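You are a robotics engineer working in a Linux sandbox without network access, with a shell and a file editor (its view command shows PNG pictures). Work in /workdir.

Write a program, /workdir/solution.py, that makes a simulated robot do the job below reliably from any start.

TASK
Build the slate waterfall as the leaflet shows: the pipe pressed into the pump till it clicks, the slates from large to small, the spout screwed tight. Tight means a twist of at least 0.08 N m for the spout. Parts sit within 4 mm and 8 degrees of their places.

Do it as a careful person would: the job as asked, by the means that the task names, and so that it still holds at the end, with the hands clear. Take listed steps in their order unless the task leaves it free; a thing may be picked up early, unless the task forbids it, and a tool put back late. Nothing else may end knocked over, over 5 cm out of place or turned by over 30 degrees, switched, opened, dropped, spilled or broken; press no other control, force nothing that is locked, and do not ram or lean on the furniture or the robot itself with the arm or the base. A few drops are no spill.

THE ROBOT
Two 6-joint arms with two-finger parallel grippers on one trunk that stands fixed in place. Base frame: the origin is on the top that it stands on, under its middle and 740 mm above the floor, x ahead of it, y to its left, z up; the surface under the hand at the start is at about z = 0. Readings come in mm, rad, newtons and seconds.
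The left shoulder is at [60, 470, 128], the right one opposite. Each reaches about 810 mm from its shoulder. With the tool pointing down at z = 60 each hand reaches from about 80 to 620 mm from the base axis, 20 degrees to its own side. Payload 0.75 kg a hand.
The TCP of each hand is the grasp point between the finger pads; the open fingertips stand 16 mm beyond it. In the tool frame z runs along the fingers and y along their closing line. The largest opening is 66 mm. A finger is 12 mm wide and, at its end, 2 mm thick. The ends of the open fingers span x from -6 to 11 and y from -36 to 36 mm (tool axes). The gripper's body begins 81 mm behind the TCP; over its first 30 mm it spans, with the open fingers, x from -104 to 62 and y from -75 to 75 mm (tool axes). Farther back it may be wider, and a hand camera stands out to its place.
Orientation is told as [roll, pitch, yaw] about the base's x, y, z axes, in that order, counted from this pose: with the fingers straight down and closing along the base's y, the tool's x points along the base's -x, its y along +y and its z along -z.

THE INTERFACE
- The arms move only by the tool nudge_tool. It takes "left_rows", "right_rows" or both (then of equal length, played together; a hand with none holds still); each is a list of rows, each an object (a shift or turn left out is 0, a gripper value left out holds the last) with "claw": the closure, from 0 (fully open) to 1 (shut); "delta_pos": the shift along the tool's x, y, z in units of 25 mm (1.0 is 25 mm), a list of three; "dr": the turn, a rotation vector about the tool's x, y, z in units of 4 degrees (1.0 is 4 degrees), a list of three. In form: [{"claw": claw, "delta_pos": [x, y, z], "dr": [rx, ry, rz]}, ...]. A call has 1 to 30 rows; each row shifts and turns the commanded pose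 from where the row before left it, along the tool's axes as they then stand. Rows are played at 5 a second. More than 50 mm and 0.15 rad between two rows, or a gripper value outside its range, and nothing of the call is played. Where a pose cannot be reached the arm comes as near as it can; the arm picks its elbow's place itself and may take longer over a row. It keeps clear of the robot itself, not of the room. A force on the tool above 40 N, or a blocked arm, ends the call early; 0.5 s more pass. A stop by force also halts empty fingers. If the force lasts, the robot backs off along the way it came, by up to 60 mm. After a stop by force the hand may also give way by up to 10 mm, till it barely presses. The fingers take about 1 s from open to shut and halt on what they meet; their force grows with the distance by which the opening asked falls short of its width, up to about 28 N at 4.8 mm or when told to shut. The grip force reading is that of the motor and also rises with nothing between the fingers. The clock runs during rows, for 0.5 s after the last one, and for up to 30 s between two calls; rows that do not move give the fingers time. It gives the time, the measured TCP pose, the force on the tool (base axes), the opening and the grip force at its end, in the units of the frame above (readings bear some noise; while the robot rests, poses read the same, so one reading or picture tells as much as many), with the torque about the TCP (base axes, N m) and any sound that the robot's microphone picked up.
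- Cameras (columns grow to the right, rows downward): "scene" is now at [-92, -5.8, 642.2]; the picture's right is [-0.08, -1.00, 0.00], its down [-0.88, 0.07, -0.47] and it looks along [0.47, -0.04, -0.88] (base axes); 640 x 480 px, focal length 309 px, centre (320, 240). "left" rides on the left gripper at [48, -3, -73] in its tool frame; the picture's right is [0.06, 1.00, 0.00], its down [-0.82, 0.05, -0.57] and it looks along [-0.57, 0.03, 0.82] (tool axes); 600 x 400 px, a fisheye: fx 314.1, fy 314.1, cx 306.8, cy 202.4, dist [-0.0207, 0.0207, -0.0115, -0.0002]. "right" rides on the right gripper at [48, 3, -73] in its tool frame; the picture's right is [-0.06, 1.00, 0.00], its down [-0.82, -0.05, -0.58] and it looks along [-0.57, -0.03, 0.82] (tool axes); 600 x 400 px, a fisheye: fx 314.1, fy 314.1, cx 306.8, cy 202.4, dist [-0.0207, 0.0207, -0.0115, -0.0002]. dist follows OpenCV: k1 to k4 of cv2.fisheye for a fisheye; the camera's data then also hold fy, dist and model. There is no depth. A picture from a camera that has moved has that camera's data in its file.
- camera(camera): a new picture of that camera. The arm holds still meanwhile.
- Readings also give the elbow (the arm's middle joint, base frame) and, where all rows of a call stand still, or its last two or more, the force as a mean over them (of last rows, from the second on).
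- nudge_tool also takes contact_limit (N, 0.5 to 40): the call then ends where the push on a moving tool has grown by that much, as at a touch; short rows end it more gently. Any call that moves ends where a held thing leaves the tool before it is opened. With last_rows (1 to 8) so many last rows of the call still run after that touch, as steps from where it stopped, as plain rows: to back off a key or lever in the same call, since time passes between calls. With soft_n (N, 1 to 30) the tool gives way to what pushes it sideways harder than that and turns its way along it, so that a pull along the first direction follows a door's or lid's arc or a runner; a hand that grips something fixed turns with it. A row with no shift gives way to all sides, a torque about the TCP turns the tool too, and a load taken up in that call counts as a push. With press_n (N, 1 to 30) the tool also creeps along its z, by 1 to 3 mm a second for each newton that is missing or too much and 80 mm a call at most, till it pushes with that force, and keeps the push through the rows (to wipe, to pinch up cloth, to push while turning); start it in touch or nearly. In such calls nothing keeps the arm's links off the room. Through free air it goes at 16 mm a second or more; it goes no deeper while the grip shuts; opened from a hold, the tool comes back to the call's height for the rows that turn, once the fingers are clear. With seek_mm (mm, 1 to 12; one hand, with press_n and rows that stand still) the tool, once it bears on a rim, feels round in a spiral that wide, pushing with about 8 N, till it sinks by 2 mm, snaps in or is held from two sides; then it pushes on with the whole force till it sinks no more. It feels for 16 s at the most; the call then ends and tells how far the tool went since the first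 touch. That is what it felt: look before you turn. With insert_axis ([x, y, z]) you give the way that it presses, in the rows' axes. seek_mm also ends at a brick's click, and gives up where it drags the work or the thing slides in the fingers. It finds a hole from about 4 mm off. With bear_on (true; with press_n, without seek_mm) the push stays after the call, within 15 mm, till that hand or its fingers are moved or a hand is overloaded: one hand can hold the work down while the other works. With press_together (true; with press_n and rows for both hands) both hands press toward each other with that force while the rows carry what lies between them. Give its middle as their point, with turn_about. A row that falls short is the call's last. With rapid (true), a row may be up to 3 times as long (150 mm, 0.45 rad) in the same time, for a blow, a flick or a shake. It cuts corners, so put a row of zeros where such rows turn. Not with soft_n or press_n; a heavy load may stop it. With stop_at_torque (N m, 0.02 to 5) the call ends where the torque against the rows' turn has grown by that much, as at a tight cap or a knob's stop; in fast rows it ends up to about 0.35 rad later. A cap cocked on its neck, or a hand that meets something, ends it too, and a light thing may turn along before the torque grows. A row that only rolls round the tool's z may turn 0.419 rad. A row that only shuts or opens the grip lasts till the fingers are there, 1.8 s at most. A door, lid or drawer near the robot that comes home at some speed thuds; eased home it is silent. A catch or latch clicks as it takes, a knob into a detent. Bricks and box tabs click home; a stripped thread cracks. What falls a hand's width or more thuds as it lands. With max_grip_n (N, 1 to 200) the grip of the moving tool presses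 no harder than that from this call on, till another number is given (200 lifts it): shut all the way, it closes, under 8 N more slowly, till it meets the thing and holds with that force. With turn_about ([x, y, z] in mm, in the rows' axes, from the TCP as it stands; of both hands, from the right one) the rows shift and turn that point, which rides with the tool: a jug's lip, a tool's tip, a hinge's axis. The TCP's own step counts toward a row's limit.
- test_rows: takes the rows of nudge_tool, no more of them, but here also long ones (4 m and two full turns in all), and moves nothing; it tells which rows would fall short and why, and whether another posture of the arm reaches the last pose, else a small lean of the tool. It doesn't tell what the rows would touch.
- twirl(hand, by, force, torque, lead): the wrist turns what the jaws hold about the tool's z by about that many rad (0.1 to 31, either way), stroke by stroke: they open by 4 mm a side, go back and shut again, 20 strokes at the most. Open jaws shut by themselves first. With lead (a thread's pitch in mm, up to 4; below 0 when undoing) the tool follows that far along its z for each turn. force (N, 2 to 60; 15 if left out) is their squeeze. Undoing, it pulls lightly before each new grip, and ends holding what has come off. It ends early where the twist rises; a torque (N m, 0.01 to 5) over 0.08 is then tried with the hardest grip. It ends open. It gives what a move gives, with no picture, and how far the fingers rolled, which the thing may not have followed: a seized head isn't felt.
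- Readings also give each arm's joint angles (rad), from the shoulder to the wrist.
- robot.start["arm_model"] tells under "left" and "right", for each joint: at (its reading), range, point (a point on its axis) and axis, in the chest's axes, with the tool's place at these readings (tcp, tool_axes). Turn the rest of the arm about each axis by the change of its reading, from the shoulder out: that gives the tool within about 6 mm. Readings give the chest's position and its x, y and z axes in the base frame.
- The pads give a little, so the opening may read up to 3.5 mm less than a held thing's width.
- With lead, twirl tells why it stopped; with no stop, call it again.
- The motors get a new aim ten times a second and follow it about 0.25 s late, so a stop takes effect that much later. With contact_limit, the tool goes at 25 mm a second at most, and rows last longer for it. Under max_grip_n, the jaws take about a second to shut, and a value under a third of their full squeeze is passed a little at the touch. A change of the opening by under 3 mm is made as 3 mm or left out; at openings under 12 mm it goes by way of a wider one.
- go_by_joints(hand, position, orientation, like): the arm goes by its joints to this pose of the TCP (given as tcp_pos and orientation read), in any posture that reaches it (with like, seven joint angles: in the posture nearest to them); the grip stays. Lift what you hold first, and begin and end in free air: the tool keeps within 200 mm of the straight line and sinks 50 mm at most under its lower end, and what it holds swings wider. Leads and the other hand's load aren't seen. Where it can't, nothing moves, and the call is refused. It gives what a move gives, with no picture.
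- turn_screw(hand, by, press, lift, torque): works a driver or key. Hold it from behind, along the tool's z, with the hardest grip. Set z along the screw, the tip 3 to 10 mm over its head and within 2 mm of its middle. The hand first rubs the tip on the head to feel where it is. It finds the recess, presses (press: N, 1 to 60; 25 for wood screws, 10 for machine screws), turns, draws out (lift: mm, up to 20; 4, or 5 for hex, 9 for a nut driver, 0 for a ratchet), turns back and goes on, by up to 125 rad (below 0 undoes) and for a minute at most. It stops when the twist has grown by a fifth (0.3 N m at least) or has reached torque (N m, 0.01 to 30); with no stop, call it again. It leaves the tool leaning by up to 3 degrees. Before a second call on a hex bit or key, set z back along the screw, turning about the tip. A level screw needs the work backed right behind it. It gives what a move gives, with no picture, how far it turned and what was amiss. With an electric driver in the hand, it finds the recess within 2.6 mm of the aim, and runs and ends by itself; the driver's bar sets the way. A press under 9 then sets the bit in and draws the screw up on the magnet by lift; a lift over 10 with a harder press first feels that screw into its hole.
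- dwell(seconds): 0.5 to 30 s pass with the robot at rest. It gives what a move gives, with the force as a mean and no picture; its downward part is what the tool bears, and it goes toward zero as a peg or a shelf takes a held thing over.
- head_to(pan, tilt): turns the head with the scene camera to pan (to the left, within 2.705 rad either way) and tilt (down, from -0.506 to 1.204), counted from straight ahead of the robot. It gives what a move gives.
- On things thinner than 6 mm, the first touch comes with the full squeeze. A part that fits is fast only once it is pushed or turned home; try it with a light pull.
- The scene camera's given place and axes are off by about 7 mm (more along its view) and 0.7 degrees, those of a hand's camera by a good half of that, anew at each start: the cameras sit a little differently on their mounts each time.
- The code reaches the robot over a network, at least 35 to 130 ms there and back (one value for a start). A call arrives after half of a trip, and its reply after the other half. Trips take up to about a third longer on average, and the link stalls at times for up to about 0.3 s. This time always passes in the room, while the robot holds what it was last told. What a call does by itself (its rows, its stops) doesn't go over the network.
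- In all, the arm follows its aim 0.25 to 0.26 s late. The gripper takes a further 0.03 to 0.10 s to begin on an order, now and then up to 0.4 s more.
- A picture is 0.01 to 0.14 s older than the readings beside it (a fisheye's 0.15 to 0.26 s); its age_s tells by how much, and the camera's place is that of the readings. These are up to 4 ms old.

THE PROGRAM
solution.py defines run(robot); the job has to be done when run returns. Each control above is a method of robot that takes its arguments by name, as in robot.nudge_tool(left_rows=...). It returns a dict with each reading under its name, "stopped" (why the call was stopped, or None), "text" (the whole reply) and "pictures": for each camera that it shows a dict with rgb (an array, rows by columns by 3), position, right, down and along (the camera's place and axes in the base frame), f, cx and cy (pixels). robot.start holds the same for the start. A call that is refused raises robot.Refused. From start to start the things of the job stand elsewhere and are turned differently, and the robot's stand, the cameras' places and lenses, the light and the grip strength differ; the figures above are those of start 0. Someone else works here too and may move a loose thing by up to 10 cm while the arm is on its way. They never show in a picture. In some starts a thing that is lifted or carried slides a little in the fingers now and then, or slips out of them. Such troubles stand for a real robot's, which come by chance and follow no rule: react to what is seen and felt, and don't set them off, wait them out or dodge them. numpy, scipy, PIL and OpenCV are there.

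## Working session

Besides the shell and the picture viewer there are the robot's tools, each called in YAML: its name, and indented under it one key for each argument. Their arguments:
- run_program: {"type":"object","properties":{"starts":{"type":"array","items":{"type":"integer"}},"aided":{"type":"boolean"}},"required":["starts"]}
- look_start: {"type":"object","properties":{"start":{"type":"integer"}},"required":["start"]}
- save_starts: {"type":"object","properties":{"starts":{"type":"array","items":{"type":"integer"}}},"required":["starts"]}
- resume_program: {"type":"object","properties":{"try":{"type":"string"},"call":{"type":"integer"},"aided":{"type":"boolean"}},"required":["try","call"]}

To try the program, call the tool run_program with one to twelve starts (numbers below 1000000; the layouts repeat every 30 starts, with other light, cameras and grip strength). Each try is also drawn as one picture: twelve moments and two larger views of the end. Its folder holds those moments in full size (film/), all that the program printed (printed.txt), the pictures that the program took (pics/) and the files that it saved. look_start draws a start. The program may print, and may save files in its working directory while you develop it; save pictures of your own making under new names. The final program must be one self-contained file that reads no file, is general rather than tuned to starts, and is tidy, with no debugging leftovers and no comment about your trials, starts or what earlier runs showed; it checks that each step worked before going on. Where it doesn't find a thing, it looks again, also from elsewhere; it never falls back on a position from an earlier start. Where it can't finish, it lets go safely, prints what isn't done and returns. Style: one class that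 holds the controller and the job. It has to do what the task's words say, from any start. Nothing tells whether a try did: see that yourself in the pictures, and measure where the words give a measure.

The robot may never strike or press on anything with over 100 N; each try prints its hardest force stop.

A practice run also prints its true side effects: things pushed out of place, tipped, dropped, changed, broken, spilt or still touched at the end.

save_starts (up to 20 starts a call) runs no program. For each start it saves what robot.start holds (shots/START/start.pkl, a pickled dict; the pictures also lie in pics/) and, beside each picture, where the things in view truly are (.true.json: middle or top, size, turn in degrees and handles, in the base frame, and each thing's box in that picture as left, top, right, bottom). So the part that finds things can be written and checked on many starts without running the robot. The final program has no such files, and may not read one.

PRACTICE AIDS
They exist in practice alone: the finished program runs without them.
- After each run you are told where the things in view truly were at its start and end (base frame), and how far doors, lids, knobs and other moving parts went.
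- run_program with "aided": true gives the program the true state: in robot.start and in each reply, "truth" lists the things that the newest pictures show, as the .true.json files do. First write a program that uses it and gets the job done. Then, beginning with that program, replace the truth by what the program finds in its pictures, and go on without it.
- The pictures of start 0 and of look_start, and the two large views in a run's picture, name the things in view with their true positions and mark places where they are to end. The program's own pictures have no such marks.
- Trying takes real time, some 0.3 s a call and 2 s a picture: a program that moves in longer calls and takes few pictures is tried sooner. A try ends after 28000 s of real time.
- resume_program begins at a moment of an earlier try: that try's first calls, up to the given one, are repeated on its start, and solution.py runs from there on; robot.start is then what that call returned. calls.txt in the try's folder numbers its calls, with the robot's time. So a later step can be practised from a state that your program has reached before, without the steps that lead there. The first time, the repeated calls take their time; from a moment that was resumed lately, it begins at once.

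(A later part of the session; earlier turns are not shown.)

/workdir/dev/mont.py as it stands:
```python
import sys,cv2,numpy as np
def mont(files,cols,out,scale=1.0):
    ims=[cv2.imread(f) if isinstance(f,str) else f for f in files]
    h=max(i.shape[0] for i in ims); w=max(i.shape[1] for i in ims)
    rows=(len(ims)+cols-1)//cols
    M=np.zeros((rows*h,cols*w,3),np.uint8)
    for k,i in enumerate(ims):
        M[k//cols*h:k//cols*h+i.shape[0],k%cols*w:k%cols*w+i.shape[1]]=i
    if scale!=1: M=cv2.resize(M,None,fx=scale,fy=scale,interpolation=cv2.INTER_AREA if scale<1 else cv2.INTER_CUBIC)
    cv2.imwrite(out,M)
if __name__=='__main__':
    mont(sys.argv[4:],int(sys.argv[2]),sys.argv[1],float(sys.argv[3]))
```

```bash
cd /workdir; sed -n 545,850p src/g_job.py; cat dev/hook.py; cat st
```

```text
    # ------------------------------------------------------------ handling

    def grasp(self, thing, plan, top):
        """Comes down on a thing from where it would hang at height `top`, and shuts the fingers on it."""
        hand, grip, shape = plan.hand, plan.grip, SHAPES[thing.kind]
        arm, stance = self.arms[hand], inverse(thing.pose) @ plan.start
        if not self.travel(hand, self.joints_for(hand, shifted(plan.start @ grip.pose, (top - plan.start[2, 3]) * UP))):
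            raise RuntimeError(f"the {hand} arm finds no way to the {thing.kind}")
        self.slide(hand, shifted(plan.start @ grip.pose, 52 * UP))
        self.begin_steering(hand)
        view = self.picture(hand)
        wobble = 0.02 * (thing.kind == "pipe")
        spread = [3, 3, 1.5, wobble, wobble, 0 if shape.round else 0.05]
        result = fit([thing.view, view], shape, thing.pose, spread, (6, 4, 3, 2, 2), self.screens(thing))
        if result.matches[1].agree.sum() < 0.35 * len(result.matches[1].agree):
            raise RuntimeError(f"the {thing.kind} isn't where it was")
        thing.pose = result.pose
        start = thing.pose @ stance
        self.set_opening(hand, grip.opening)
        for rise in (40, 30, 22, 15, 9, 4, 0):
            miss = self.steer(hand, shifted(start @ grip.pose, rise * UP), (2.5, 0, 11))
            if miss[2] > 4 and arm.force[2] > 7:
                raise RuntimeError(f"the fingers met something on their way to the {thing.kind}")
        self.set_opening(hand, 0, max_grip_n=grip.squeeze)
        self.note(self.robot.dwell(seconds=0.7))
        if not grip.width - 7 < arm.opening < grip.width + 4:
            raise RuntimeError(f"the fingers didn't get the {thing.kind}")
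        held = inverse(self.tool(hand)) @ start
        held[1, 3] = 0
        arm.held = Record(kind=thing.kind, pose=held, width=arm.opening, grip=grip, support=None)

    def pick(self, thing, plan):
        self.grasp(thing, plan, TRAVEL_HEIGHT)
        self.forget(thing)
        self.slide(plan.hand, shifted(self.tool(plan.hand), (TRAVEL_HEIGHT - thing.pose[2, 3]) * UP))
        self.check_hold(plan.hand)

    def check_hold(self, hand):
        """Sees that the part is still in the fingers, and how it lies there: it may have slid, or swung between them."""
        arm = self.arms[hand]
        held, shape = arm.held, SHAPES.get(f"held {arm.held.kind}", SHAPES[arm.held.kind])
        if arm.opening < held.width - 5:
            raise RuntimeError(f"the {held.kind} has slipped out of the fingers")
        view = self.picture(hand)
        tool, screens = self.tool(hand), self.screens(None)

        def fitted(pose, looseness=1.0, reaches=(10, 7, 5, 3, 2, 2)):
            spread = np.array([0.2 if held.kind == "pipe" else 2, 2, 2, 0.05, 0.05, 0 if shape.round else 0.05]) * looseness
            return fit([view], shape, tool @ pose, spread, reaches, screens)

        best = fitted(held.pose) if held.support is None else fitted(held.pose, 0.03, (2, 2))
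        usual = held.support or 0.75
        for slip in SLIPS if best.support < usual - 0.15 else ():
            result = fitted(slip @ held.pose)
            if result.support > max(best.support + 0.08, usual - 0.15) and result.seen > 0.6 * best.seen:
                best = result
        if best.support > usual - 0.2:
            held.pose, held.support = inverse(tool) @ best.pose, min(best.support, 0.9)
        return view

    def held_pose(self, hand):
        return self.tool(hand) @ self.arms[hand].held.pose

    def check_guide(self, hand, view, guide):
        """Corrects the pose of what the held part is to go on or into, if enough of it shows past that part."""
        shape = SHAPES[guide.kind]
        screens = self.screens(guide) + boxes_of(Record(kind=self.arms[hand].held.kind, pose=self.held_pose(hand)))
        result = fit([view], shape, guide.pose, [1, 1, 0.5, 0, 0, 0 if shape.round else 0.01], (6, 4, 3, 2, 2), screens)
        if len(result.matches[0].agree) > 25 and result.support > 0.55:
            guide.pose = result.pose

    def steer_held(self, hand, pose, free=True):
        held = self.arms[hand].held
        return self.steer(hand, pose @ inverse(held.pose), held.pose[:3, 3], free)

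    def lower(self, hand, course, heights):
        """Lowers the held part through these heights along `course`, which gives its pose at each.
        Tells whether it has come to bear on something."""
        arm, least = self.arms[hand], math.inf
        for height in heights:
            least = min(least + 0.5, arm.force[2])
            behind = self.steer_held(hand, course(height))[2]
            if behind > (2.2 if arm.force[2] > least + 5 else 3.6):
                return True
        return False

    def centre(self, hand, pose):
        """Corrects the held part's place in free air, till it is right."""
        for _ in range(4):
            if norm(self.steer_held(hand, pose)[:2]) < 0.7:
                break

    def press(self, hand, force, rows, **options):
        """Pushes the held part straight down. Returns the reply's text."""
        arm = self.arms[hand]
        reply = self.note(self.robot.nudge_tool(**{f"{hand}_rows": [{}] * rows}, press_n=force,
                                                insert_axis=(self.tool(hand)[:3, :3].T @ -UP).tolist(), **options))
        arm.aim = arm.q + lead(hand, arm.q)
        self.rezero(hand)
        return reply["text"]

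    def push(self, hand, forces):
        """Pushes the held pipe straight down, harder each time, till it clicks."""
        arm = self.arms[hand]
        rest = arm.q
        for force in forces:
            if not self.clicked:
                give = force * thrust(hand, rest, arm.held.pose[:3, 3])
                firm, slack = rest + lead(hand, rest, way_of(give)) + give, rest + lead(hand, rest)
                self.play(hand, [*np.linspace(arm.aim, firm, 6)[1:], firm, firm, firm, *np.linspace(firm, slack, 4)[1:]])

    def let_go(self, hand, top):
        """Opens the fingers a little and draws the hand straight up, till it is as if the part stood at `top`."""
        arm = self.arms[hand]
        thing = Record(kind=arm.held.kind, pose=self.held_pose(hand), score=2.0, support=0.0)
        self.set_opening(hand, arm.held.width + 16)
        arm.held = None
        self.slide(hand, shifted(self.tool(hand), (top - thing.pose[2, 3]) * UP))
        return thing

    def carry(self, hand, pose):
        arm = self.arms[hand]
        if not self.travel(hand, self.joints_for(hand, pose @ inverse(arm.held.pose))):
            raise RuntimeError(f"the {hand} arm finds no way with the {arm.held.kind}")
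        self.begin_steering(hand)
        return self.check_hold(hand)

    def put_down(self, hand, pose):
        """Sets the held part on the table, where it becomes a loose thing."""
        def course(height):
            return shifted(pose, height * UP)

        self.carry(hand, course(TRAVEL_HEIGHT))
        self.slide(hand, course(30) @ inverse(self.arms[hand].held.pose))
        self.lower(hand, course, [20, 12, 6, 2, -1, -4])
        thing = self.let_go(hand, TRAVEL_HEIGHT)
        thing.pose = upright(*thing.pose[:2, 3], 0, yaw_of(thing.pose))
        self.hints.append(thing)
        self.sort_hints()

    def enter(self, hand, course, entry):
        """Taps the held part lightly on the opening at height `entry`, a little aside each time, till it sinks in."""
        ledge, tool = entry, self.tool(hand)
        for offset in TAP_OFFSETS @ turn(2, yaw_of(tool)).T:
            for rise in (5, 2):
                self.steer_held(hand, shifted(course(ledge + rise), offset))
            for depth, needed in ((2, 0.8), (4.5, 2.2), (7, 3.5)):
                self.steer_held(hand, shifted(course(ledge - depth), offset), free=False)
                height = self.held_pose(hand)[2, 3]
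                if height > ledge - needed:
                    break
            else:
                return True
            ledge = np.clip(height, entry - 2.5, entry + 2.5)
        return False

    def insert(self, hand, step, goal):
        """Takes the held part from just over its guide down to its seat. Tells whether it got there."""
        def course(height):
            pose = shifted(goal, (height - goal[2, 3]) * UP)
            return self.on_pipe(pose) if step.guide == "pipe" else pose

        seat = goal[2, 3]
        if self.lower(hand, course, step.entry + np.array([24, 18, 13, 9, 6])) or not self.enter(hand, course, step.entry):
            return False
        self.check_hold(hand)
        pose = self.held_pose(hand)
        if pose[2, 3] > step.entry - 4 or tilt_of(pose) > 0.06:
            return False
        self.lower(hand, course, [height for height in np.r_[np.arange(step.entry - 12, seat + 3, -5), seat + 1, seat - 2, seat - 5]
                                  if height < pose[2, 3]])
        self.check_hold(hand)
        pose = self.held_pose(hand)
        if step.kind == "deck" and (pose[2, 3] > seat + 2.5 or tilt_of(pose) > 0.03):
            self.press(hand, 5, 3, seek_mm=3)
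            self.check_hold(hand)
            pose = self.held_pose(hand)
        return pose[2, 3] < seat + (6 if step.kind in ("pipe", "spout") else 2.5) and tilt_of(pose) < 0.06

    def press_home(self, hand):
        """Takes the pipe by its stud, so that the fingertips bear on its shoulder, and pushes till it clicks."""
        pipe = self.part("pipe")
        boxes, top = self.obstacles(without=[pipe]), pipe.pose[2, 3] + 60
        plan = min((Record(cost=self.access(hand, "pipe", pose, grip, top, boxes, False) + abs(grip.lean) / 20, hand=hand,
                           grip=grip, start=pose) for grip in self.grips("stud") for pose in stances("pipe", pipe.pose)),
                   key=lambda plan: plan.cost)
        if plan.cost == math.inf:
            raise RuntimeError(f"the {hand} hand can't reach the pipe's top")
        self.grasp(pipe, plan, top)
        self.push(hand, (15, 20, 25, 30))
        self.let_go(hand, top)

    def place(self, hand, step):
        arm, top = self.arms[hand], self.hover_height(step)
        goal = self.best_place(hand, step, arm.held.grip)[1]
        view = self.carry(hand, shifted(goal, (top - goal[2, 3]) * UP))
        for attempt in range(3):
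            if self.held_pose(hand)[2, 3] > step.entry + 45 or attempt:
                self.slide(hand, shifted(goal, (step.entry + 30 - goal[2, 3]) * UP) @ inverse(arm.held.pose))
                view = self.check_hold(hand)
            self.check_guide(hand, view, self.part(step.guide))
            goal = min(stances(step.kind, self.goal(step)), key=lambda pose: abs(wrap(yaw_of(pose) - yaw_of(goal))))
            if self.insert(hand, step, goal):
                break
            self.slide(hand, shifted(self.tool(hand), (step.entry + 30 - self.held_pose(hand)[2, 3]) * UP))
            self.begin_steering(hand)
        else:
            raise RuntimeError(f"the {step.kind} doesn't go into its place")
        if step.kind == "pipe":
            self.push(hand, (11, 14, 17))
        if step.kind == "spout":
            self.note(self.robot.twirl(hand=hand, by=31, force=15, torque=0.12, lead=1.5))
            arm.aim = arm.q + lead(hand, arm.q)
        self.built.append(self.let_go(hand, top))
        self.sort_hints()

    def recover(self):
        """Brings the hands straight up into free air. A part that has left the fingers is looked for below them."""
        for hand, arm in self.arms.items():
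            if arm.held and arm.opening < arm.held.width - 5:
                spot = (self.tool(hand) @ arm.held.pose)[:2, 3]
                self.hints.append(Record(kind=arm.held.kind, pose=upright(*spot), score=3.0))
                self.sort_hints()
                arm.held = None
            if not arm.parked:
                if arm.held is None:
                    self.set_opening(hand, arm.opening + 12)
                for _ in range(8):
                    if self.clearance(hand, arm.q, self.obstacles()[len(FIXTURES):], self.balls(hand), CLUTTER_HEIGHT)[0] < 12:
                        self.slide(hand, shifted(self.tool(hand), 30 * UP))
                self.rezero(hand)

    def fetch(self, step):
        """Takes the step's part in a hand that can place it, by way of a spot on the table if need be."""
        for _ in range(5):
            thing = self.find(step.kind)
            plan = self.plan_direct(thing, step)
            direct = plan is not None and plan.cost < 7
            if not direct:
                relay = self.plan_relay(thing, step)
                direct = plan is not None and (relay is None or plan.cost < relay.cost + 2)
                plan = plan if direct else relay
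            if plan is None:
                raise RuntimeError(f"no hand can take the {step.kind} to its place")
            if direct and self.sighted_by != plan.hand:
                self.inspect(plan.hand)
            if thing.view.hand != plan.hand and not self.confirm(plan.hand, thing):
                continue
            plan.start = self.best_pick(plan.hand, thing, plan.grip)[1]
            self.pick(thing, plan)
            if direct:
                return plan.hand
            self.put_down(plan.hand, plan.end)
        raise RuntimeError(f"the {step.kind} can't be brought to a hand")

    def fault(self, step, thing):
        """What is amiss with a part that has just been set in its place, or None."""
        if thing.support < 0.45:
            return f"the {step.kind} isn't seen in its place"
        miss = min((inverse(goal) @ thing.pose for goal in stances(step.kind, self.goal(step))),
                   key=lambda pose: abs(yaw_of(pose)))
        if norm(miss[:2, 3]) > 3.5 or miss[2, 3] > 3 or abs(yaw_of(miss)) > 0.09 and not SHAPES[step.kind].round:
            return f"the {step.kind} sits off its place"
        return None

    def install(self, step):
        """Does one step of the leaflet and sees that it has worked; after trouble it tries again."""
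        for attempt in range(6):
            try:
                hand = next((hand for hand in HANDS if self.arms[hand].held), None) or self.fetch(step)
                self.place(hand, step)
                self.inspect(hand)
                fault = self.fault(step, self.built[-1])
                if fault is None and step.kind == "pipe" and not self.clicked:
                    self.press_home(hand)
                    self.inspect(hand)
                if fault is None:
                    return
                raise SystemError(fault)
            except RuntimeError:
                if attempt == 5:
                    raise
                self.recover()

    def build(self):
        self.survey()
        self.basin = next(thing for thing in self.loose if thing.kind == "basin")
        self.built.append(self.basin)
        self.forget(self.basin, ["basin"])
        self.inspect(self.nearer_hand(self.basin.pose[:3, 3]))
        for step in STEPS:
            self.install(step)
        for hand in HANDS:
            self.park(hand)


def run(robot):
    Builder(robot).build()


# ======== development hook (not part of the solution)
import pickle, traceback, time, functools
np.set_printoptions(precision=1, suppress=True, linewidth=200)
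LOG = Record(steps=[], fits=[], views=[], job=None, t=0, truth={}, depth=0, pics=0, images={})
def pp(P): return "(%.1f %.1f %.1f y%.1f t%.1f)" % (*P[:3, 3], math.degrees(yaw_of(P)), math.degrees(tilt_of(P)))
LINES = []
def say(*a): LINES.append(" ".join(map(str, ("%4.0f" % LOG.t, *a))))
class Spy:
    def __init__(s, r): s.r = r; s.start = r.start; s.Refused = r.Refused
    def __getattr__(s, n):
        def f(**k):
            try: r = getattr(s.r, n)(**k)
            except s.r.Refused as e: say("REFUSED", n, e); raise
            LOG.t = r.get("time_s", LOG.t)
            if n == "camera": LOG.pics += 1; LOG.last = r["pictures"][k["camera"]]; LOG.truth = r.get("truth", [])
            extra = [l for l in r["text"].splitlines() if l and not l.startswith(("time_s", "left_", "right_", "chest", "head pan", "Picture", "picture", "left joints", "right joints", "stopped in"))]
            if n in ("twirl",) or r.get("stopped") or "press_n" in k or any(w in r["text"] for w in ("heard", "short")): say("REPLY", n, r.get("stopped"), extra)
            return r
        return f
_mv = make_view
def make_view(p):
    v = _mv(p); v.index = LOG.pics; LOG.images[v.index] = cv2.imencode('.jpg', np.asarray(p['rgb']), [1, 97, cv2.IMWRITE_JPEG_SAMPLING_FACTOR, cv2.IMWRITE_JPEG_SAMPLING_FACTOR_444])[1]; return v
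_fit = fit
NAMES = {id(s): k for k, s in SHAPES.items()}
def fit(views, shape, pose, *a, **k):
    r = _fit(views, shape, pose, *a, **k)
    import sys
    who = sys._getframe(1).f_code.co_name
    if who not in ("detect", "stand_support") and (who != "sight_basin" or r.support > 0.75):
        LOG.fits.append(dict(who=who, kind=NAMES.get(id(shape), "?"), t=LOG.t, pose=r.pose, start=pose, support=r.support, seen=r.seen, tools={h: LOG.job.tool(h) for h in HANDS}, args=(a, k),
                             views=[(v.index, v.hand, v.pose.copy(), v.lens, m.uv.astype(np.float32), m.agree.astype(np.float16), np.packbits(v.free > 0.5)) for v, m in zip(views, r.matches)]))
        if who in ("measure", "grasp", "check_guide") or who in VERBOSE:
            d = inverse(pose) @ r.pose
            say("fit#%d" % (len(LOG.fits) - 1), who, NAMES.get(id(shape)), "sup %.2f seen %.2f" % (r.support, r.seen), "moved", d[:3, 3], np.degrees(to_rotvec(d[:3, :3])),
                *(["rel", pp(inverse(LOG.job.basin.pose) @ r.pose)] if who == "measure" else []))
    return r
VERBOSE = ()
def trace(name, before=None, after=None):
    f = getattr(Builder, name)
    def g(self, *a, **k):
        LOG.job = self
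        if before: say(name, before(self, *a, **k))
        LOG.depth += 1
        try: r = f(self, *a, **k)
        except RuntimeError as e:
            if not getattr(e, "told", 0): e.told = 1; say("TROUBLE in", name, e)
            raise
        finally: LOG.depth -= 1
        if after: say(name, "->", after(self, r, *a, **k))
        return r
    setattr(Builder, name, g)
def tr(thing):
    T = [t for t in LOG.truth if norm(thing.pose[:2, 3] - t["centre"][:2]) < 20]
    return "".join(" true %s %s y%.0f" % (t["name"], t["centre"], t["yaw"]) for t in T[:1])
def plan_text(s, p, *a): return p and "%s lean %d w %d cost %.1f from %s to %s" % (p.hand, p.grip.lean, p.grip.width, p.cost, pp(p.start), pp(p.end))
trace("survey", None, lambda s, r: "leaflets " + str([l.pose[:2, 3] for l in s.leaflets]) + " " + " ".join("%s(%.0f,%.0f)%.2f" % (t.kind.split()[0], *t.pose[:2, 3], t.score) for t in s.loose))
trace("confirm", None, lambda s, r, h, t: "%s %s %s %s %.2f #%d" % (r, h, t.kind, pp(t.pose), t.score, len(LOG.fits) - 1) + tr(t))
trace("inspect", None, lambda s, r, h: h + " basin " + pp(s.basin.pose) + tr(s.basin))
_inst = Builder.install
def install(s, st):
    if LOG.t > 4000: raise SystemError("too long")
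    try: return _inst(s, st)
    except (RuntimeError, SystemError) as e:
        if st.kind != "cup" or any(a.held for a in s.arms.values()): raise
        say("SKIPPED cup", e); LOG.rec = 0
Builder.install = install
_rec = Builder.recover
def recover(s):
    LOG.rec = getattr(LOG, "rec", 0) + 1
    if LOG.rec > MAXREC: raise SystemError("too many recoveries")
    return _rec(s)
MAXREC = 5
Builder.recover = recover
trace("plan_direct", None, None) ; trace("plan_relay", None, plan_text)
trace("pick", lambda s, t, p: t.kind + " " + plan_text(s, p), lambda s, r, t, p: "width %.1f" % s.arms[p.hand].opening)
trace("install", lambda s, st: "======== " + st.kind)
trace("press_home", None, lambda s, r, h: str(r)); trace("put_down", lambda s, h, p: pp(p)); trace("place", lambda s, h, st: h); trace("recover", lambda s: ""); trace("fetch")
_steer = Builder.steer
STEPLOG = []
def steer(s, h, pose, point=(0, 0, 0), *aa, **k):
    a = s.arms[h]; rec = dict(t=LOG.t, hand=h, aim0=a.aim.copy(), q0=a.q.copy(), wanted=s.joints_for(h, pose), held=a.held and a.held.kind, trim=a.trim.copy())
    r = _steer(s, h, pose, point, *aa, **k); rec.update(aim=a.aim.copy(), q=a.q.copy(), miss=r, force=a.force); LOG.steps.append(rec); STEPLOG.append("%.0f:%.1f,%.1f,%.1f|%.0f" % (apply(pose, point)[2], *r, s.arms[h].force[2])); return r
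Builder.steer = steer
def flush(s, r, *a, **k):
    t = " ".join(STEPLOG if len(STEPLOG) < 14 else STEPLOG[2:9] + [".."] + STEPLOG[-5:]); STEPLOG.clear(); return ("CONTACT " if r else "") + t
trace("press", None, lambda s, r, h, f, n, **k: "%s %s F%s" % (f, pp(s.held_pose(h)), s.arms[h].force))
trace("push", None, lambda s, r, h, f: "%s %s %s F%s w%.1f" % (s.clicked, f, pp(s.held_pose(h)), s.arms[h].force, s.arms[h].opening))
trace("lower", None, flush); trace("centre", None, flush)
def _enter_text(s, r, *a):
    t = "%s after %d steps: " % (r, len(STEPLOG)) + " ".join(STEPLOG[-14:]); STEPLOG.clear(); return t
trace("enter", None, _enter_text)
trace("insert", None, lambda s, r, h, st, g: "%s rel %s" % (r, pp(inverse(g) @ s.held_pose(h))))
def _hold_text(s, r, h):
    d = inverse(LOG.before) @ s.arms[h].held.pose
    return "#%d sup %.2f moved %s %s at %s w%.1f" % (len(LOG.fits) - 1, s.arms[h].held.support or 0, d[:3, 3], np.degrees(to_rotvec(d[:3, :3])), pp(s.held_pose(h)), s.arms[h].opening)
_ch = Builder.check_hold
def check_hold(s, h):
    LOG.before = s.arms[h].held.pose; return _ch(s, h)
Builder.check_hold = check_hold
trace("check_hold", None, _hold_text)
_so = Builder.set_opening
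def set_opening(s, h, w, **k):
    if STEPLOG: say("steps", flush(s, None))
    return _so(s, h, w, **k)
Builder.set_opening = set_opening
_adjust = adjust
def adjust(S, c):
    r = _adjust(S, c); LOG.rms = r; return r
_cal = Builder.calibrate
def calibrate(s, h):
    had = bool(s.arms[h].sightings); _cal(s, h)
    if not had: say("calibrated", h, np.round(LOG.rms, 2).tolist(), np.degrees(s.arms[h].calibration[:6]), s.arms[h].calibration[6:9])
Builder.calibrate = calibrate
_run = run
def run(robot):
    t0 = time.process_time()
    try: _run(Spy(robot))
    except Exception as e: print(repr(e) if isinstance(e, (RuntimeError, SystemError)) else traceback.format_exc()[-700:])
    pickle.dump((LOG.fits, LOG.images), open("fits.pkl", "wb")); pickle.dump(LOG.steps, open("steps.pkl", "wb")); open("log.txt", "w").write("\n".join(LINES) + "\n"); print("END t=%.0f cpu=%.0f pics=%d" % (LOG.t, time.process_time() - t0, LOG.pics))
#!/bin/bash
# st run...: short story of each run
for r in "$@"; do echo "## $(ls -d /workdir/runs/$r* | xargs basename) $(tail -2 /workdir/runs/$r*/printed.txt | tr '\n' ' ' | cut -c1-200)"
grep -E "TROUBLE|REPLY|REFUSED|SKIPPED|confirm -> False|insert -> False|enter -> False|put_down|FAULT" /workdir/runs/$r*/log.txt | sed 's/; the commanded pose is now the measured one//; s/nudge_tool//' | cut -c1-${W:-170}
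grep "install ==" /workdir/runs/$r*/log.txt | awk '{printf "%s:%s ", $4, $1}'; echo; done
```

```bash
cd /workdir; ls runs | tail -5; for s in 60 62 64; do echo "## $s"; awk '/install ======== spout/{f=1} f' runs/040_start$s/log.txt | cut -c1-420 | head -42 | grep -v "^ *[0-9]* steps"; done | head -120
```

```text
039_start60
040_start60
040_start62
040_start64
040_start65
## 60
1297 install ======== spout
1302 confirm -> True right spout (337.2 -219.3 0.0 y0.0 t0.0) 1.93 #401
1302 pick spout right lean 0 w 25 cost 1.6 from (337.2 -219.3 0.0 y45.0 t0.0) to (178.1 18.5 173.0 y76.7 t0.0)
1309 fit#402 grasp spout sup 0.94 seen 1.00 moved [ 0.  -0.1  0.3] [0. 0. 0.]
1322 check_hold -> #403 sup 0.75 moved [-0.2 -0.2  0.5] [-0.1 -0.9  0. ] at (336.1 -218.8 101.0 y45.2 t0.7) w23.8
1322 pick -> width 23.8
1322 place right
1331 check_hold -> #404 sup 0.81 moved [-0. -0. -0.] [-0.  0. -0.] at (178.4 19.9 208.1 y76.6 t0.3) w23.8
1331 fit#405 check_guide pipe sup 0.22 seen 0.07 moved [-0.6 -0.5 -0.1] [ 0. -0. -0.]
1335 lower -> 208:-1.0,-0.1,1.0|3 202:-0.2,0.5,-2.1|3 197:-0.0,0.3,-1.3|3 193:-0.1,-0.0,-0.5|3 190:-0.1,0.3,0.2|3
1340 enter -> True after 5 steps: 189:0.1,0.6,0.3|3 186:-0.4,-0.0,0.1|2 182:-0.1,-0.3,-0.1|0 180:-0.0,-0.8,0.9|5 177:-0.0,-0.1,3.3|13
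1341 check_hold -> #415 sup 0.81 moved [-0.3 -0.   0.1] [-0.3  1.7 -0. ] at (178.7 19.0 180.3 y77.1 t1.2) w23.8
1341 insert -> False rel (0.7 -0.4 7.3 y0.4 t1.2)
1346 check_hold -> #425 sup 0.79 moved [ 0.2 -0.1 -0.1] [-0.1 -1.3  0. ] at (177.4 19.7 212.9 y76.9 t1.3) w23.8
1346 fit#426 check_guide pipe sup 0.50 seen 0.08 moved [0.5 0.  0. ] [ 0. -0. -0.]
1351 lower -> 208:0.1,-0.2,-0.7|-4 202:0.8,0.5,-2.3|3 197:-0.0,-0.3,-0.3|3 193:0.3,0.0,-0.3|4 190:0.2,-0.2,0.2|3
1392 enter -> True after 51 steps: 189:0.0,0.1,3.4|-4 186:-0.3,-0.3,0.7|3 182:-0.4,-0.2,1.4|2 189:0.5,-0.0,2.2|-3 186:0.4,0.5,1.7|2 182:-0.9,0.1,1.9|2 189:-0.7,-0.2,0.8|-4 186:0.2,0.2,-0.7|1 182:0.7,-0.2,2.4|3 189:-0.0,0.4,4.9|-3 186:0.2,0.4,2.9|2 182:0.4,-0.0,0.8|2 179:0.3,-0.3,0.8|9 177:0.1,-0.5,3.2|4
1393 check_hold -> #427 sup 0.71 moved [0. 0. 0.] [-0.  0.  0.] at (178.1 16.6 180.3 y76.9 t0.6) w23.8
1393 insert -> False rel (-1.9 -0.4 7.3 y0.2 t0.6)
1398 check_hold -> #428 sup 0.63 moved [-0.  0. -0.] [-0. -0.  0.] at (179.1 18.7 213.4 y76.8 t0.4) w23.8
1398 fit#429 check_guide pipe sup 0.40 seen 0.08 moved [-0.3 -0.4 -0. ] [ 0. -0. -0.]
1400 lower -> CONTACT 208:-0.3,0.1,-2.1|3 202:-0.6,0.1,3.1|2
1400 insert -> False rel (0.2 0.7 32.1 y-0.0 t0.1)
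1402 TROUBLE in place the spout doesn't go into its place
1402 recover 
1403 place right
1407 check_hold -> #430 sup 0.75 moved [-0.  0. -0.] [-0. -0.  0.] at (178.5 19.0 207.5 y76.6 t0.2) w23.8
1407 fit#431 check_guide pipe sup 0.00 seen 0.03 moved [0. 0. 0.] [ 0. -0. -0.]
1411 lower -> 208:-0.2,0.1,-1.4|4 202:-0.3,0.4,-0.4|2 197:-0.6,0.4,-0.5|1 193:0.0,-0.5,-0.7|3 190:-0.4,-0.6,-1.2|3
1486 enter -> False after 90 steps: 186:0.3,0.4,-1.9|2 182:0.0,-0.0,2.0|4 189:-0.4,-0.8,1.7|2 186:-0.0,0.3,-1.9|8 182:0.1,0.6,2.0|11 189:-1.7,-0.6,-0.1|-4 186:-0.2,0.1,0.5|3 182:-0.1,-0.4,2.1|4 189:-1.0,-0.3,-0.1|-4 186:-0.7,-0.3,-2.0|3 182:-0.2,-0.1,2.1|4 189:0.4,-2.0,-0.3|-2 186:0.7,-0.5,0.1|2 182:0.0,0.2,2.1|5
1486 insert -> False rel (-1.9 -0.8 11.2 y0.1 t0.2)
1491 check_hold -> #432 sup 0.84 moved [-0.  0. -0.] [-0. -0. -0.] at (179.1 18.4 213.6 y76.6 t0.1) w23.8
1491 fit#433 check_guide pipe sup 0.44 seen 0.07 moved [-0.3 -0.5 -0. ] [ 0. -0. -0.]
1496 lower -> 208:0.4,-0.6,-1.9|3 202:0.4,-0.2,-1.0|3 197:0.1,-0.2,-0.4|2 193:0.2,-0.4,-0.4|3 190:0.0,-0.0,-0.3|2
1571 enter -> False after 91 steps: 186:-0.2,-0.5,-1.9|2 182:-0.3,-0.6,2.0|0 189:0.4,0.9,0.2|2 186:-0.5,-0.2,1.6|2 182:-0.1,-0.3,1.9|4 189:1.2,-0.3,-0.7|-4 186:0.3,-0.2,1.3|3 182:-0.5,-0.3,1.9|3 189:-0.1,-1.0,0.2|-4 186:0.2,-0.0,-2.0|7 182:-0.2,-0.1,2.1|1 189:1.8,-0.2,2.8|-2 186:0.7,-0.2,-1.4|1 182:-0.3,0.4,1.9|2
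1571 insert -> False rel (-1.8 -0.4 10.9 y0.0 t0.1)
1576 check_hold -> #434 sup 0.80 moved [-0. -0. -0.] [ 0. -0. -0.] at (179.5 18.0 213.7 y76.9 t0.3) w23.8
1576 fit#435 check_guide pipe sup 0.33 seen 0.07 moved [-0.6 -0.6 -0.1] [ 0. -0. -0.]
1580 lower -> 208:-0.7,0.2,-1.9|4 202:0.7,-0.2,-0.7|3 197:0.5,0.4,-0.1|3 193:0.2,-0.1,-0.7|2 190:0.0,0.4,0.1|3
1654 enter -> False after 90 steps: 186:-0.6,1.0,0.8|3 182:-0.5,0.3,1.9|3 189:-0.1,-0.2,0.5|2 186:0.0,-0.9,0.7|-1 182:0.1,0.5,1.9|8 189:-0.4,-0.2,0.3|-3 186:0.1,-0.2,-0.4|3 182:-0.2,0.8,2.1|4 189:0.9,-0.6,-0.3|-5 186:0.7,1.0,-2.0|6 182:0.2,-0.1,1.9|4 189:1.1,0.2,4.2|-2 186:0.5,0.1,1.7|3 182:-0.4,0.4,1.9|10
1654 insert -> False rel (-1.9 -0.4 10.6 y-0.2 t0.3)
## 62
2027 install ======== spout
2031 confirm -> True right spout (335.9 -137.9 0.0 y0.0 t0.0) 1.92 #436 true spout [330.0, -137.0, 15.0] y98
2031 plan_relay -> right lean 18 w 25 cost 3.3 from (335.9 -137.9 0.0 y60.0 t0.0) to (125.0 0.0 0.0 y90.0 t0.0)
2031 pick spout right lean 18 w 25 cost 3.3 from (335.9 -137.9 0.0 y60.0 t0.0) to (125.0 0.0 0.0 y90.0 t0.0)
2039 fit#437 grasp spout sup 0.87 seen 1.00 moved [-0.6 -0.3  2.1] [0. 0. 0.]
2052 check_hold -> #438 sup 0.90 moved [ 2.  -0.7 -1.8] [-0.2 -0.8 -0. ] at (334.4 -137.2 96.2 y60.2 t0.5) w24.0
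2052 pick -> width 24.0
2052 put_down (125.0 0.0 0.0 y90.0 t0.0)
2058 check_hold -> #439 sup 0.90 moved [-0. -0. -0.] [ 0. -0.  0.] at (123.7 -0.5 99.6 y90.0 t0.2) w24.0
2064 lower -> CONTACT 20:-0.2,-0.7,-0.7|2 12:-0.2,-0.5,-0.7|2 6:-0.3,-0.4,-0.1|1 2:-0.3,-0.0,-1.2|1 -1:-0.1,0.6,0.6|3 -4:0.0,1.1,3.4|11
2086 confirm -> True left spout (124.0 -0.4 0.0 y90.0 t0.0) 1.84 #440 true spout [118.0, 0.0, 15.0] y127
2098 TROUBLE in inspect the basin isn't where it was
2098 recover 
2119 confirm -> True right spout (124.3 0.1 0.0 y90.0 t0.0) 1.89 #444 true spout [118.0, 0.0, 15.0] y127
2142 TROUBLE in inspect the basin isn't where it was
2142 recover 
2148 confirm -> True left spout (124.3 -0.2 0.0 y90.0 t0.0) 1.83 #448 true spout [118.0, 0.0, 15.0] y127
2160 TROUBLE in inspect the basin isn't where it was
2160 recover 
2180 confirm -> True right spout (124.6 0.2 0.0 y90.0 t0.0) 1.87 #452 true spout [118.0, 0.0, 15.0] y127
2180 pick spout right lean 0 w 25 cost 2.8 from (124.6 0.2 0.0 y60.0 t0.0) to (296.6 -2.5 173.0 y-67.6 t0.0)
2186 fit#453 grasp spout sup 0.90 seen 1.00 moved [ 0.2 -0.1 -0.2] [0. 0. 0.]
2199 check_hold -> #454 sup 0.89 moved [ 0.3 -0.6 -0.1] [-0.3 -0.8 -0. ] at (125.0 -1.1 98.4 y60.0 t0.6) w23.8
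2199 pick -> width 23.8
2199 place right
2208 check_hold -> #455 sup 0.82 moved [ 0.  0. -0.] [ 0. -0.  0.] at (297.4 -2.3 208.5 y-67.8 t0.1) w23.8
2208 fit#456 check_guide pipe sup 0.66 seen 0.12 moved [0.1 0.3 0.1] [-0.  0. -0.]
2213 lower -> 208:-0.3,0.2,-0.9|3 202:-0.3,0.0,-1.9|3 197:-0.7,-1.7,-0.5|-4 193:0.0,-0.3,1.0|3 190:0.8,-0.1,-2.5|4
2226 enter -> True after 17 steps: 189:-0.9,0.1,-1.8|-5 186:0.0,0.6,1.1|1 182:-0.1,0.1,2.0|5 189:-1.1,-1.1,-1.5|-5 186:0.0,0.8,-1.9|-5 182:0.1,0.6,2.0|5 189:-2.0,-0.3,-0.5|-4 186:0.5,0.6,1.5|2 182:0.8,0.4,1.8|4 188:-0.9,0.0,-0.3|-4 185:0.6,-0.3,-1.0|3 181:0.8,-0.0,-0.9|2 179:0.8,0.3,-0.7|2 176:0.3,-0.1,-0.1|3
2227 check_hold -> #457 sup 0.79 moved [ 0. -0.  0.] [0. 0. 0.] at (297.3 -3.7 176.5 y-67.6 t0.2) w23.8
2229 lower -> CONTACT 174:1.7,0.3,0.9|-2 171:0.9,0.2,3.9|5
2230 check_hold -> #458 sup 0.78 moved [0. 0. 0.] [0. 0. 0.] at (297.4 -3.2 175.0 y-67.5 t0.6) w23.8
2230 insert -> True rel (1.0 0.4 2.0 y0.0 t0.6)
2257 REPLY twirl the arm has no room for the strokes ['fingers rolled: 0.628', 'strokes: 3', 'stopped: the arm has no room for the strokes']
2279 TROUBLE in inspect the basin isn't where it was
2279 recover 
2295 survey -> leaflets [array([519.5,  18.7]), array([ 536.8, -889.9])] 
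2420 TROUBLE in fetch no spout was found
2420 recover 
## 64
2154 install ======== spout
2159 confirm -> True right spout (358.5 -247.2 0.0 y0.0 t0.0) 1.90 #408 true spout [355.0, -248.0, 15.0] y85
2159 pick spout right lean 0 w 25 cost 1.6 from (358.5 -247.2 0.0 y30.0 t0.0) to (330.8 -42.4 173.0 y60.5 t0.0)
2165 fit#409 grasp spout sup 0.92 seen 1.00 moved [-0.1 -0.2  0.5] [0. 0. 0.]
2177 REPLY nudge_tool stopped in row 9 (right hand): the held thing left the tool; the commanded pose is now the measured one []
2177 TROUBLE in pick the right arm was stopped: stopped in row 9 (right hand): the held thing left the tool; the commanded pose is now the measured one
2177 recover 
2184 confirm -> False right spout (357.6 -247.2 0.0 y0.0 t0.0) 3.00 #410
2186 confirm -> True right spout (334.4 -208.9 0.0 y0.0 t0.0) 1.92 #411 true spout [331.0, -209.0, 15.0] y87
2186 pick spout right lean 0 w 25 cost 1.7 from (334.4 -208.9 0.0 y45.0 t0.0) to (330.8 -42.4 173.0 y60.5 t0.0)
2192 fit#412 grasp spout sup 0.93 seen 1.00 moved [-0.1 -0.   0.1] [0. 0. 0.]
2206 check_hold -> #413 sup 0.82 moved [-0.4  0.1  0.7] [-0.4 -0.8 -0. ] at (334.8 -209.6 99.8 y45.0 t0.5) w24.0
2206 pick -> width 24.0
2206 place right
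2213 check_hold -> #414 sup 0.86 moved [-0. -0. -0.] [0. 0. 0.] at (330.8 -40.9 209.0 y60.5 t0.2) w24.0
2213 fit#415 check_guide pipe sup 0.67 seen 0.22 moved [-0.1 -1.  -0.1] [ 0.  0. -0.]
2217 lower -> 208:-0.3,0.6,-1.3|3 202:0.3,0.3,-1.0|4 197:0.3,0.2,-0.6|3 193:0.3,-0.3,0.4|3 190:0.3,-0.1,-1.7|2
2261 enter -> True after 56 steps: 180:0.7,-0.0,0.9|8 177:0.5,0.1,3.4|3 186:-1.7,0.6,-0.6|-6 184:0.3,-0.1,-0.0|3 180:-1.0,0.2,1.2|1 177:-0.3,0.7,3.3|7 186:0.1,-0.7,-0.9|-7 184:0.1,0.8,0.9|4 180:-0.1,0.6,4.9|5 189:1.1,-0.3,1.2|-3 186:-0.5,-0.6,-1.5|2 182:0.1,0.7,-1.0|2 180:0.2,0.0,0.6|3 177:0.0,-0.2,3.0|5
2262 check_hold -> #416 sup 0.81 moved [-0.  0. -0.] [-0.  0. -0.] at (330.2 -43.5 180.3 y60.5 t0.3) w24.0
2262 insert -> False rel (-1.3 0.0 7.3 y-0.0 t0.3)
2268 check_hold -> #426 sup 0.80 moved [ 0.1 -0.1 -0.2] [-0.2 -1.2  0. ] at (330.7 -42.7 213.4 y60.5 t1.4) w24.0
2268 fit#427 check_guide pipe sup 0.38 seen 0.21 moved [ 0.8 -0.2 -0. ] [ 0.  0. -0.]
2272 lower -> 208:-0.3,0.0,0.4|-3 202:0.3,-0.3,-1.5|3 197:-0.6,0.6,-1.1|3 193:0.0,-0.4,-0.3|2 190:0.3,-0.4,-0.0|2
2295 enter -> True after 29 steps: 189:0.2,0.2,-0.5|-4 186:0.3,0.5,-2.2|6 182:-0.6,-0.5,1.7|3 189:0.5,-0.5,-0.7|-4 186:1.0,-0.0,-2.1|7 182:0.3,-0.4,2.1|3 189:-0.2,-0.2,0.1|-4 186:-0.6,1.1,-1.9|8 182:-0.3,-0.3,2.1|2 189:1.2,-0.5,0.2|-4 186:-1.1,-0.3,1.7|1 182:-0.3,-0.2,0.1|2 179:0.3,-0.6,1.0|2 177:-0.5,-0.5,3.3|4
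2296 check_hold -> #428 sup 0.75 moved [ 0. -0.  0.] [ 0.  0. -0.] at (330.6 -43.9 180.0 y60.5 t0.1) w24.0
2296 insert -> False rel (-1.5 -0.5 7.0 y0.1 t0.1)
2302 check_hold -> #438 sup 0.80 moved [ 0.  -0.   0.1] [-0.1 -1.3  0. ] at (331.2 -42.7 213.5 y60.5 t1.1) w24.0
2302 fit#439 check_guide pipe sup 0.47 seen 0.17 moved [0.3 1.  0.1] [ 0.  0. -0.]
2306 lower -> 208:-0.8,0.2,-0.7|-5 202:-0.1,0.1,-0.8|3 197:0.6,-0.1,-1.3|3 193:0.0,0.7,-1.0|4 190:-0.4,0.5,-0.3|4
2341 enter -> True after 44 steps: 189:-0.3,-0.0,0.2|-5 186:-0.4,-0.2,0.8|3 182:-0.4,-0.6,2.0|4 189:-0.1,-0.2,0.1|-4 186:0.2,-0.4,-0.2|2 182:-0.1,-0.9,2.0|4 189:-0.3,-0.1,0.5|-5 186:-0.3,1.2,-2.3|10 182:-0.4,-0.5,2.2|4 189:-0.7,-0.1,-1.0|-4 186:-0.2,0.1,0.0|3 182:-0.8,-0.9,0.9|4 180:0.5,-0.2,0.3|11 177:0.4,-0.2,2.8|11
2342 check_hold -> #440 sup 0.73 moved [0. 0. 0.] [0. 0. 0.] at (330.5 -43.5 180.1 y60.6 t0.4) w24.0
2342 insert -> False rel (-1.1 -0.3 7.1 y0.1 t0.4)
2345 TROUBLE in place the spout doesn't go into its place
2345 recover 
2345 place right
2349 check_hold -> #450 sup 0.79 moved [0.2 0.1 0.1] [ 0.  -2.1  0. ] at (331.3 -42.2 196.2 y60.6 t0.5) w24.0
2349 fit#451 check_guide pipe sup 0.00 seen 0.00 moved [0. 0. 0.] [ 0.  0. -0.]
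```

```bash
cd /workdir; ls runs/040_start62 | head -20; grep -i -E "spout|pipe|smallest" runs/040_start62/*.txt 2>/dev/null | grep -v "log.txt" | cut -c1-250 | head -20; grep -n "twirl" runs/040_start62/calls.txt | cut -c1-300; tail -3 runs/040_start62/calls.txt | cut -c1-200; cat dev/lst.py | head -30
```

```text
calls.txt
film
film.png
fits.pkl
log.txt
pics
printed.txt
solution.py
steps.pkl
1547:1547 2257.4 s twirl
1623 2419.1 s nudge_tool
1624 2420.2 s dwell
1625 2420.2 s camera
import json,glob,collections
for s in range(30):
    T={}
    seen=[]
    for c in ['scene','left','right']:
        for t in json.load(open(f'shots/{s}/pics/000_{c}.true.json'))['things']:
            k=(t['name'],tuple(t['centre']))
            if k not in T: T[k]=t
    print(s,' | '.join(f"{t['name'].replace(' slate','').replace('waterfall ','').replace('cordless ','').replace('filter ','').replace('basin deck','deck').replace('riser ','').replace('plant ','')} {t['centre'][0]:.0f},{t['centre'][1]:.0f},{t['yaw']:.0f}" for t in T.values()))
```

```bash
cd /workdir; grep -h "check_hold" runs/040_start6*/log.txt | awk '{print $6}' | sort -n | awk '{a[NR]=$1} END{print a[1],a[int(NR*0.05)],a[int(NR*0.25)],a[int(NR*0.5)],a[NR], NR}'; grep -h -E "would meet|short" runs/040_start6*/log.txt | cut -c1-330 | head -5; cat dev/ov.py | head -50
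```

```text
0.50 0.60 0.70 0.78 0.90 297
1731 REPLY nudge_tool None ["right hand out of reach, approached as far as the arm can: row 1 (row 1: the arm would meet the robot's body; short by 5.0 mm and 0.017 rad)"]
1885 REPLY nudge_tool None ["right hand out of reach, approached as far as the arm can: row 1 (row 1: the arm would meet the robot's body; short by 6.0 mm and 0.0 rad)"]
1886 REPLY nudge_tool None ["right hand out of reach, approached as far as the arm can: row 1 (row 1: the arm would meet the robot's body; short by 5.0 mm and 0.0 rad)"]
from lib import *
def load(run):
    return pickle.load(open(glob.glob(f'/workdir/runs/{run}*/fits.pkl')[0],'rb'))
def mkview(I,v):
    idx,hand,pose,lens,uv,agree,free=v; rgb=blur(cv2.imdecode(I[idx],1).astype(np.float32),0.7)
    return Record(lens=lens,pose=pose,rgb=rgb,tones=tones(rgb),free=np.unpackbits(free).reshape(rgb.shape[:2]).astype(np.float32),hand=hand,fields={})
def tile(I,f,v,size=420,full=False,pose=None):
    V=mkview(I,v); sh=SHAPES[f['kind']]; pose=f['pose'] if pose is None else pose; e=visible_edges(V,sh,pose).uv
    e=e[(e[:,0]>0)&(e[:,0]<600)&(e[:,1]>0)&(e[:,1]<400)]
    c,r=((300,200),300) if full or not len(e) else ((e.max(0)+e.min(0))/2,max(np.ptp(e,axis=0).max()/2+15,40))
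    sc=size/2/r; im=cv2.resize(np.uint8(255*np.clip(V.rgb[:,:,::-1]/255,0,1)**.75*(0.7+0.3*V.free[...,None])),None,fx=sc,fy=sc,interpolation=cv2.INTER_CUBIC)
    P=lambda p:(int(((p[0]+.5)*sc-.5)*16),int(((p[1]+.5)*sc-.5)*16))
    for p in e: cv2.circle(im,P(p),14,(0,0,255),-1,cv2.LINE_AA,4)
    for p,a in zip(v[4],v[5]):
        if a>.3: cv2.circle(im,P(p),12,(0,255,0),-1,cv2.LINE_AA,4)
    im=cv2.copyMakeBorder(im,size,size,size,size,cv2.BORDER_CONSTANT); im=cv2.getRectSubPix(im,(size,size),(float(c[0]*sc+size),float(c[1]*sc+size)))
    im=np.ascontiguousarray(im[::-1,::-1]) if V.lens.dist is not None else im
    cv2.putText(im,f"{f['n']} {f['who']} {f['kind']} {f['support']:.2f}",(4,14),0,.45,(0,255,255)); return im
if __name__=='__main__':
    ims=[]
    for a in sys.argv[1:]:
        if '_' in a: F,I=load(a); continue
        n=int(a.rstrip('f')); f=F[n]; f['n']=n
        ims+=[tile(I,f,v,full=a.endswith('f')) for v in f['views']]
    mont(ims,min(len(ims),4 if len(ims)>6 else 3),'/workdir/view/a.png')
```

```bash
cd /workdir; ls runs/040_start62/film; cd dev; python3 ov.py 040_start62 455 457 458 459 460 461; cat lib.py
```

```text
00_0s.png
01_95s.png
02_233s.png
03_566s.png
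04_717s.png
05_903s.png
06_1104s.png
07_1259s.png
08_1557s.png
09_1917s.png
10_2290s.png
11_2420s.png
import glob,pickle,sys
sys.path.insert(0,'/workdir/dev')
from mont import mont
for _f in sorted(glob.glob('/workdir/src/[a-z]_*.py')): exec(compile(open(_f).read(),_f,'exec'))
np.set_printoptions(precision=2,suppress=True,linewidth=170)
def truth_of(L):
    T={}
    for l in L:
        for t in l.get('truth',[]): T[(t['name'],tuple(t['centre']))]=t
    return list(T.values())
def tpose(t): return upright(t['centre'][0],t['centre'][1],t['foot_top_z'][0],math.radians(t['yaw']))
def draw(view,items,scale=1,crop=None):
    im=cv2.resize(np.uint8(np.clip(view.rgb[:,:,::-1]*(0.6+0.4*view.free[...,None]),0,255)),None,fx=scale,fy=scale,interpolation=cv2.INTER_CUBIC)
    for shape,pose,col in items:
        for u,v in visible_edges(view,shape,pose)[1]:
            if abs(u)<2000 and abs(v)<2000: cv2.circle(im,(int(((u+.5)*scale-.5)*16),int(((v+.5)*scale-.5)*16)),10,col,-1,cv2.LINE_AA,4)
    if crop is not None:
        c,r=crop; im=cv2.getRectSubPix(im,(int(2*r*scale),int(2*r*scale)),(float(c[0]*scale),float(c[1]*scale)))
    return np.ascontiguousarray(im[::-1,::-1]) if view.lens.dist is not None else im
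def read_pose(r,h):
    return make_pose(r[h+'_tcp_pos'],Rotation.from_euler('xyz',r[h+'_orientation']).as_matrix()@TOOL_DOWN)
def handview(l,mounts={}):
    h=list(l['pictures'])[0]; v=make_view(l['pictures'][h]); r=l['read']; P=read_pose(r,h)
    v.hand=h; v.mount=inverse(P)@v.pose; v.nominal=v.pose.copy()
    qj=np.delete(np.array(r[h+'_joint angles']),2)*JOINT_SIGN[h]
    c=[backward(h,P,f) for f in(False,True)]; v.q=min(c,key=lambda q:norm(q-qj)) if c[0] is not None else qj; v.qj=qj; v.width=r[h+'_grip_width']
    return v
def setcal(v,cal): v.pose=make_pose(*true_tool(v.hand,v.q,cal))@true_mount(v.mount,cal); return v
KIND={'waterfall basin':'basin','cordless pump':'pump','filter jacket':'jacket','basin deck':'deck','riser pipe':'pipe','plant cup':'cup'}
def kind(n): return KIND.get(n,n)
def draw(view,items,scale=1,crop=None,gamma=1):
    im=cv2.resize(np.uint8(255*np.clip(view.rgb[:,:,::-1].astype(np.float32)/255,0,1)**gamma*(0.6+0.4*view.free[...,None])),None,fx=scale,fy=scale,interpolation=cv2.INTER_CUBIC)
    for shape,pose,col in items:
        for u,v in visible_edges(view,shape,pose).uv:
            if abs(u)<2000 and abs(v)<2000: cv2.circle(im,(int(((u+.5)*scale-.5)*16),int(((v+.5)*scale-.5)*16)),10,col,-1,cv2.LINE_AA,4)
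    if crop is not None:
        c,r=crop; im=cv2.getRectSubPix(im,(int(2*r*scale),int(2*r*scale)),(float(c[0]*scale),float(c[1]*scale)))
    return np.ascontiguousarray(im[::-1,::-1]) if view.lens.dist is not None else im
```

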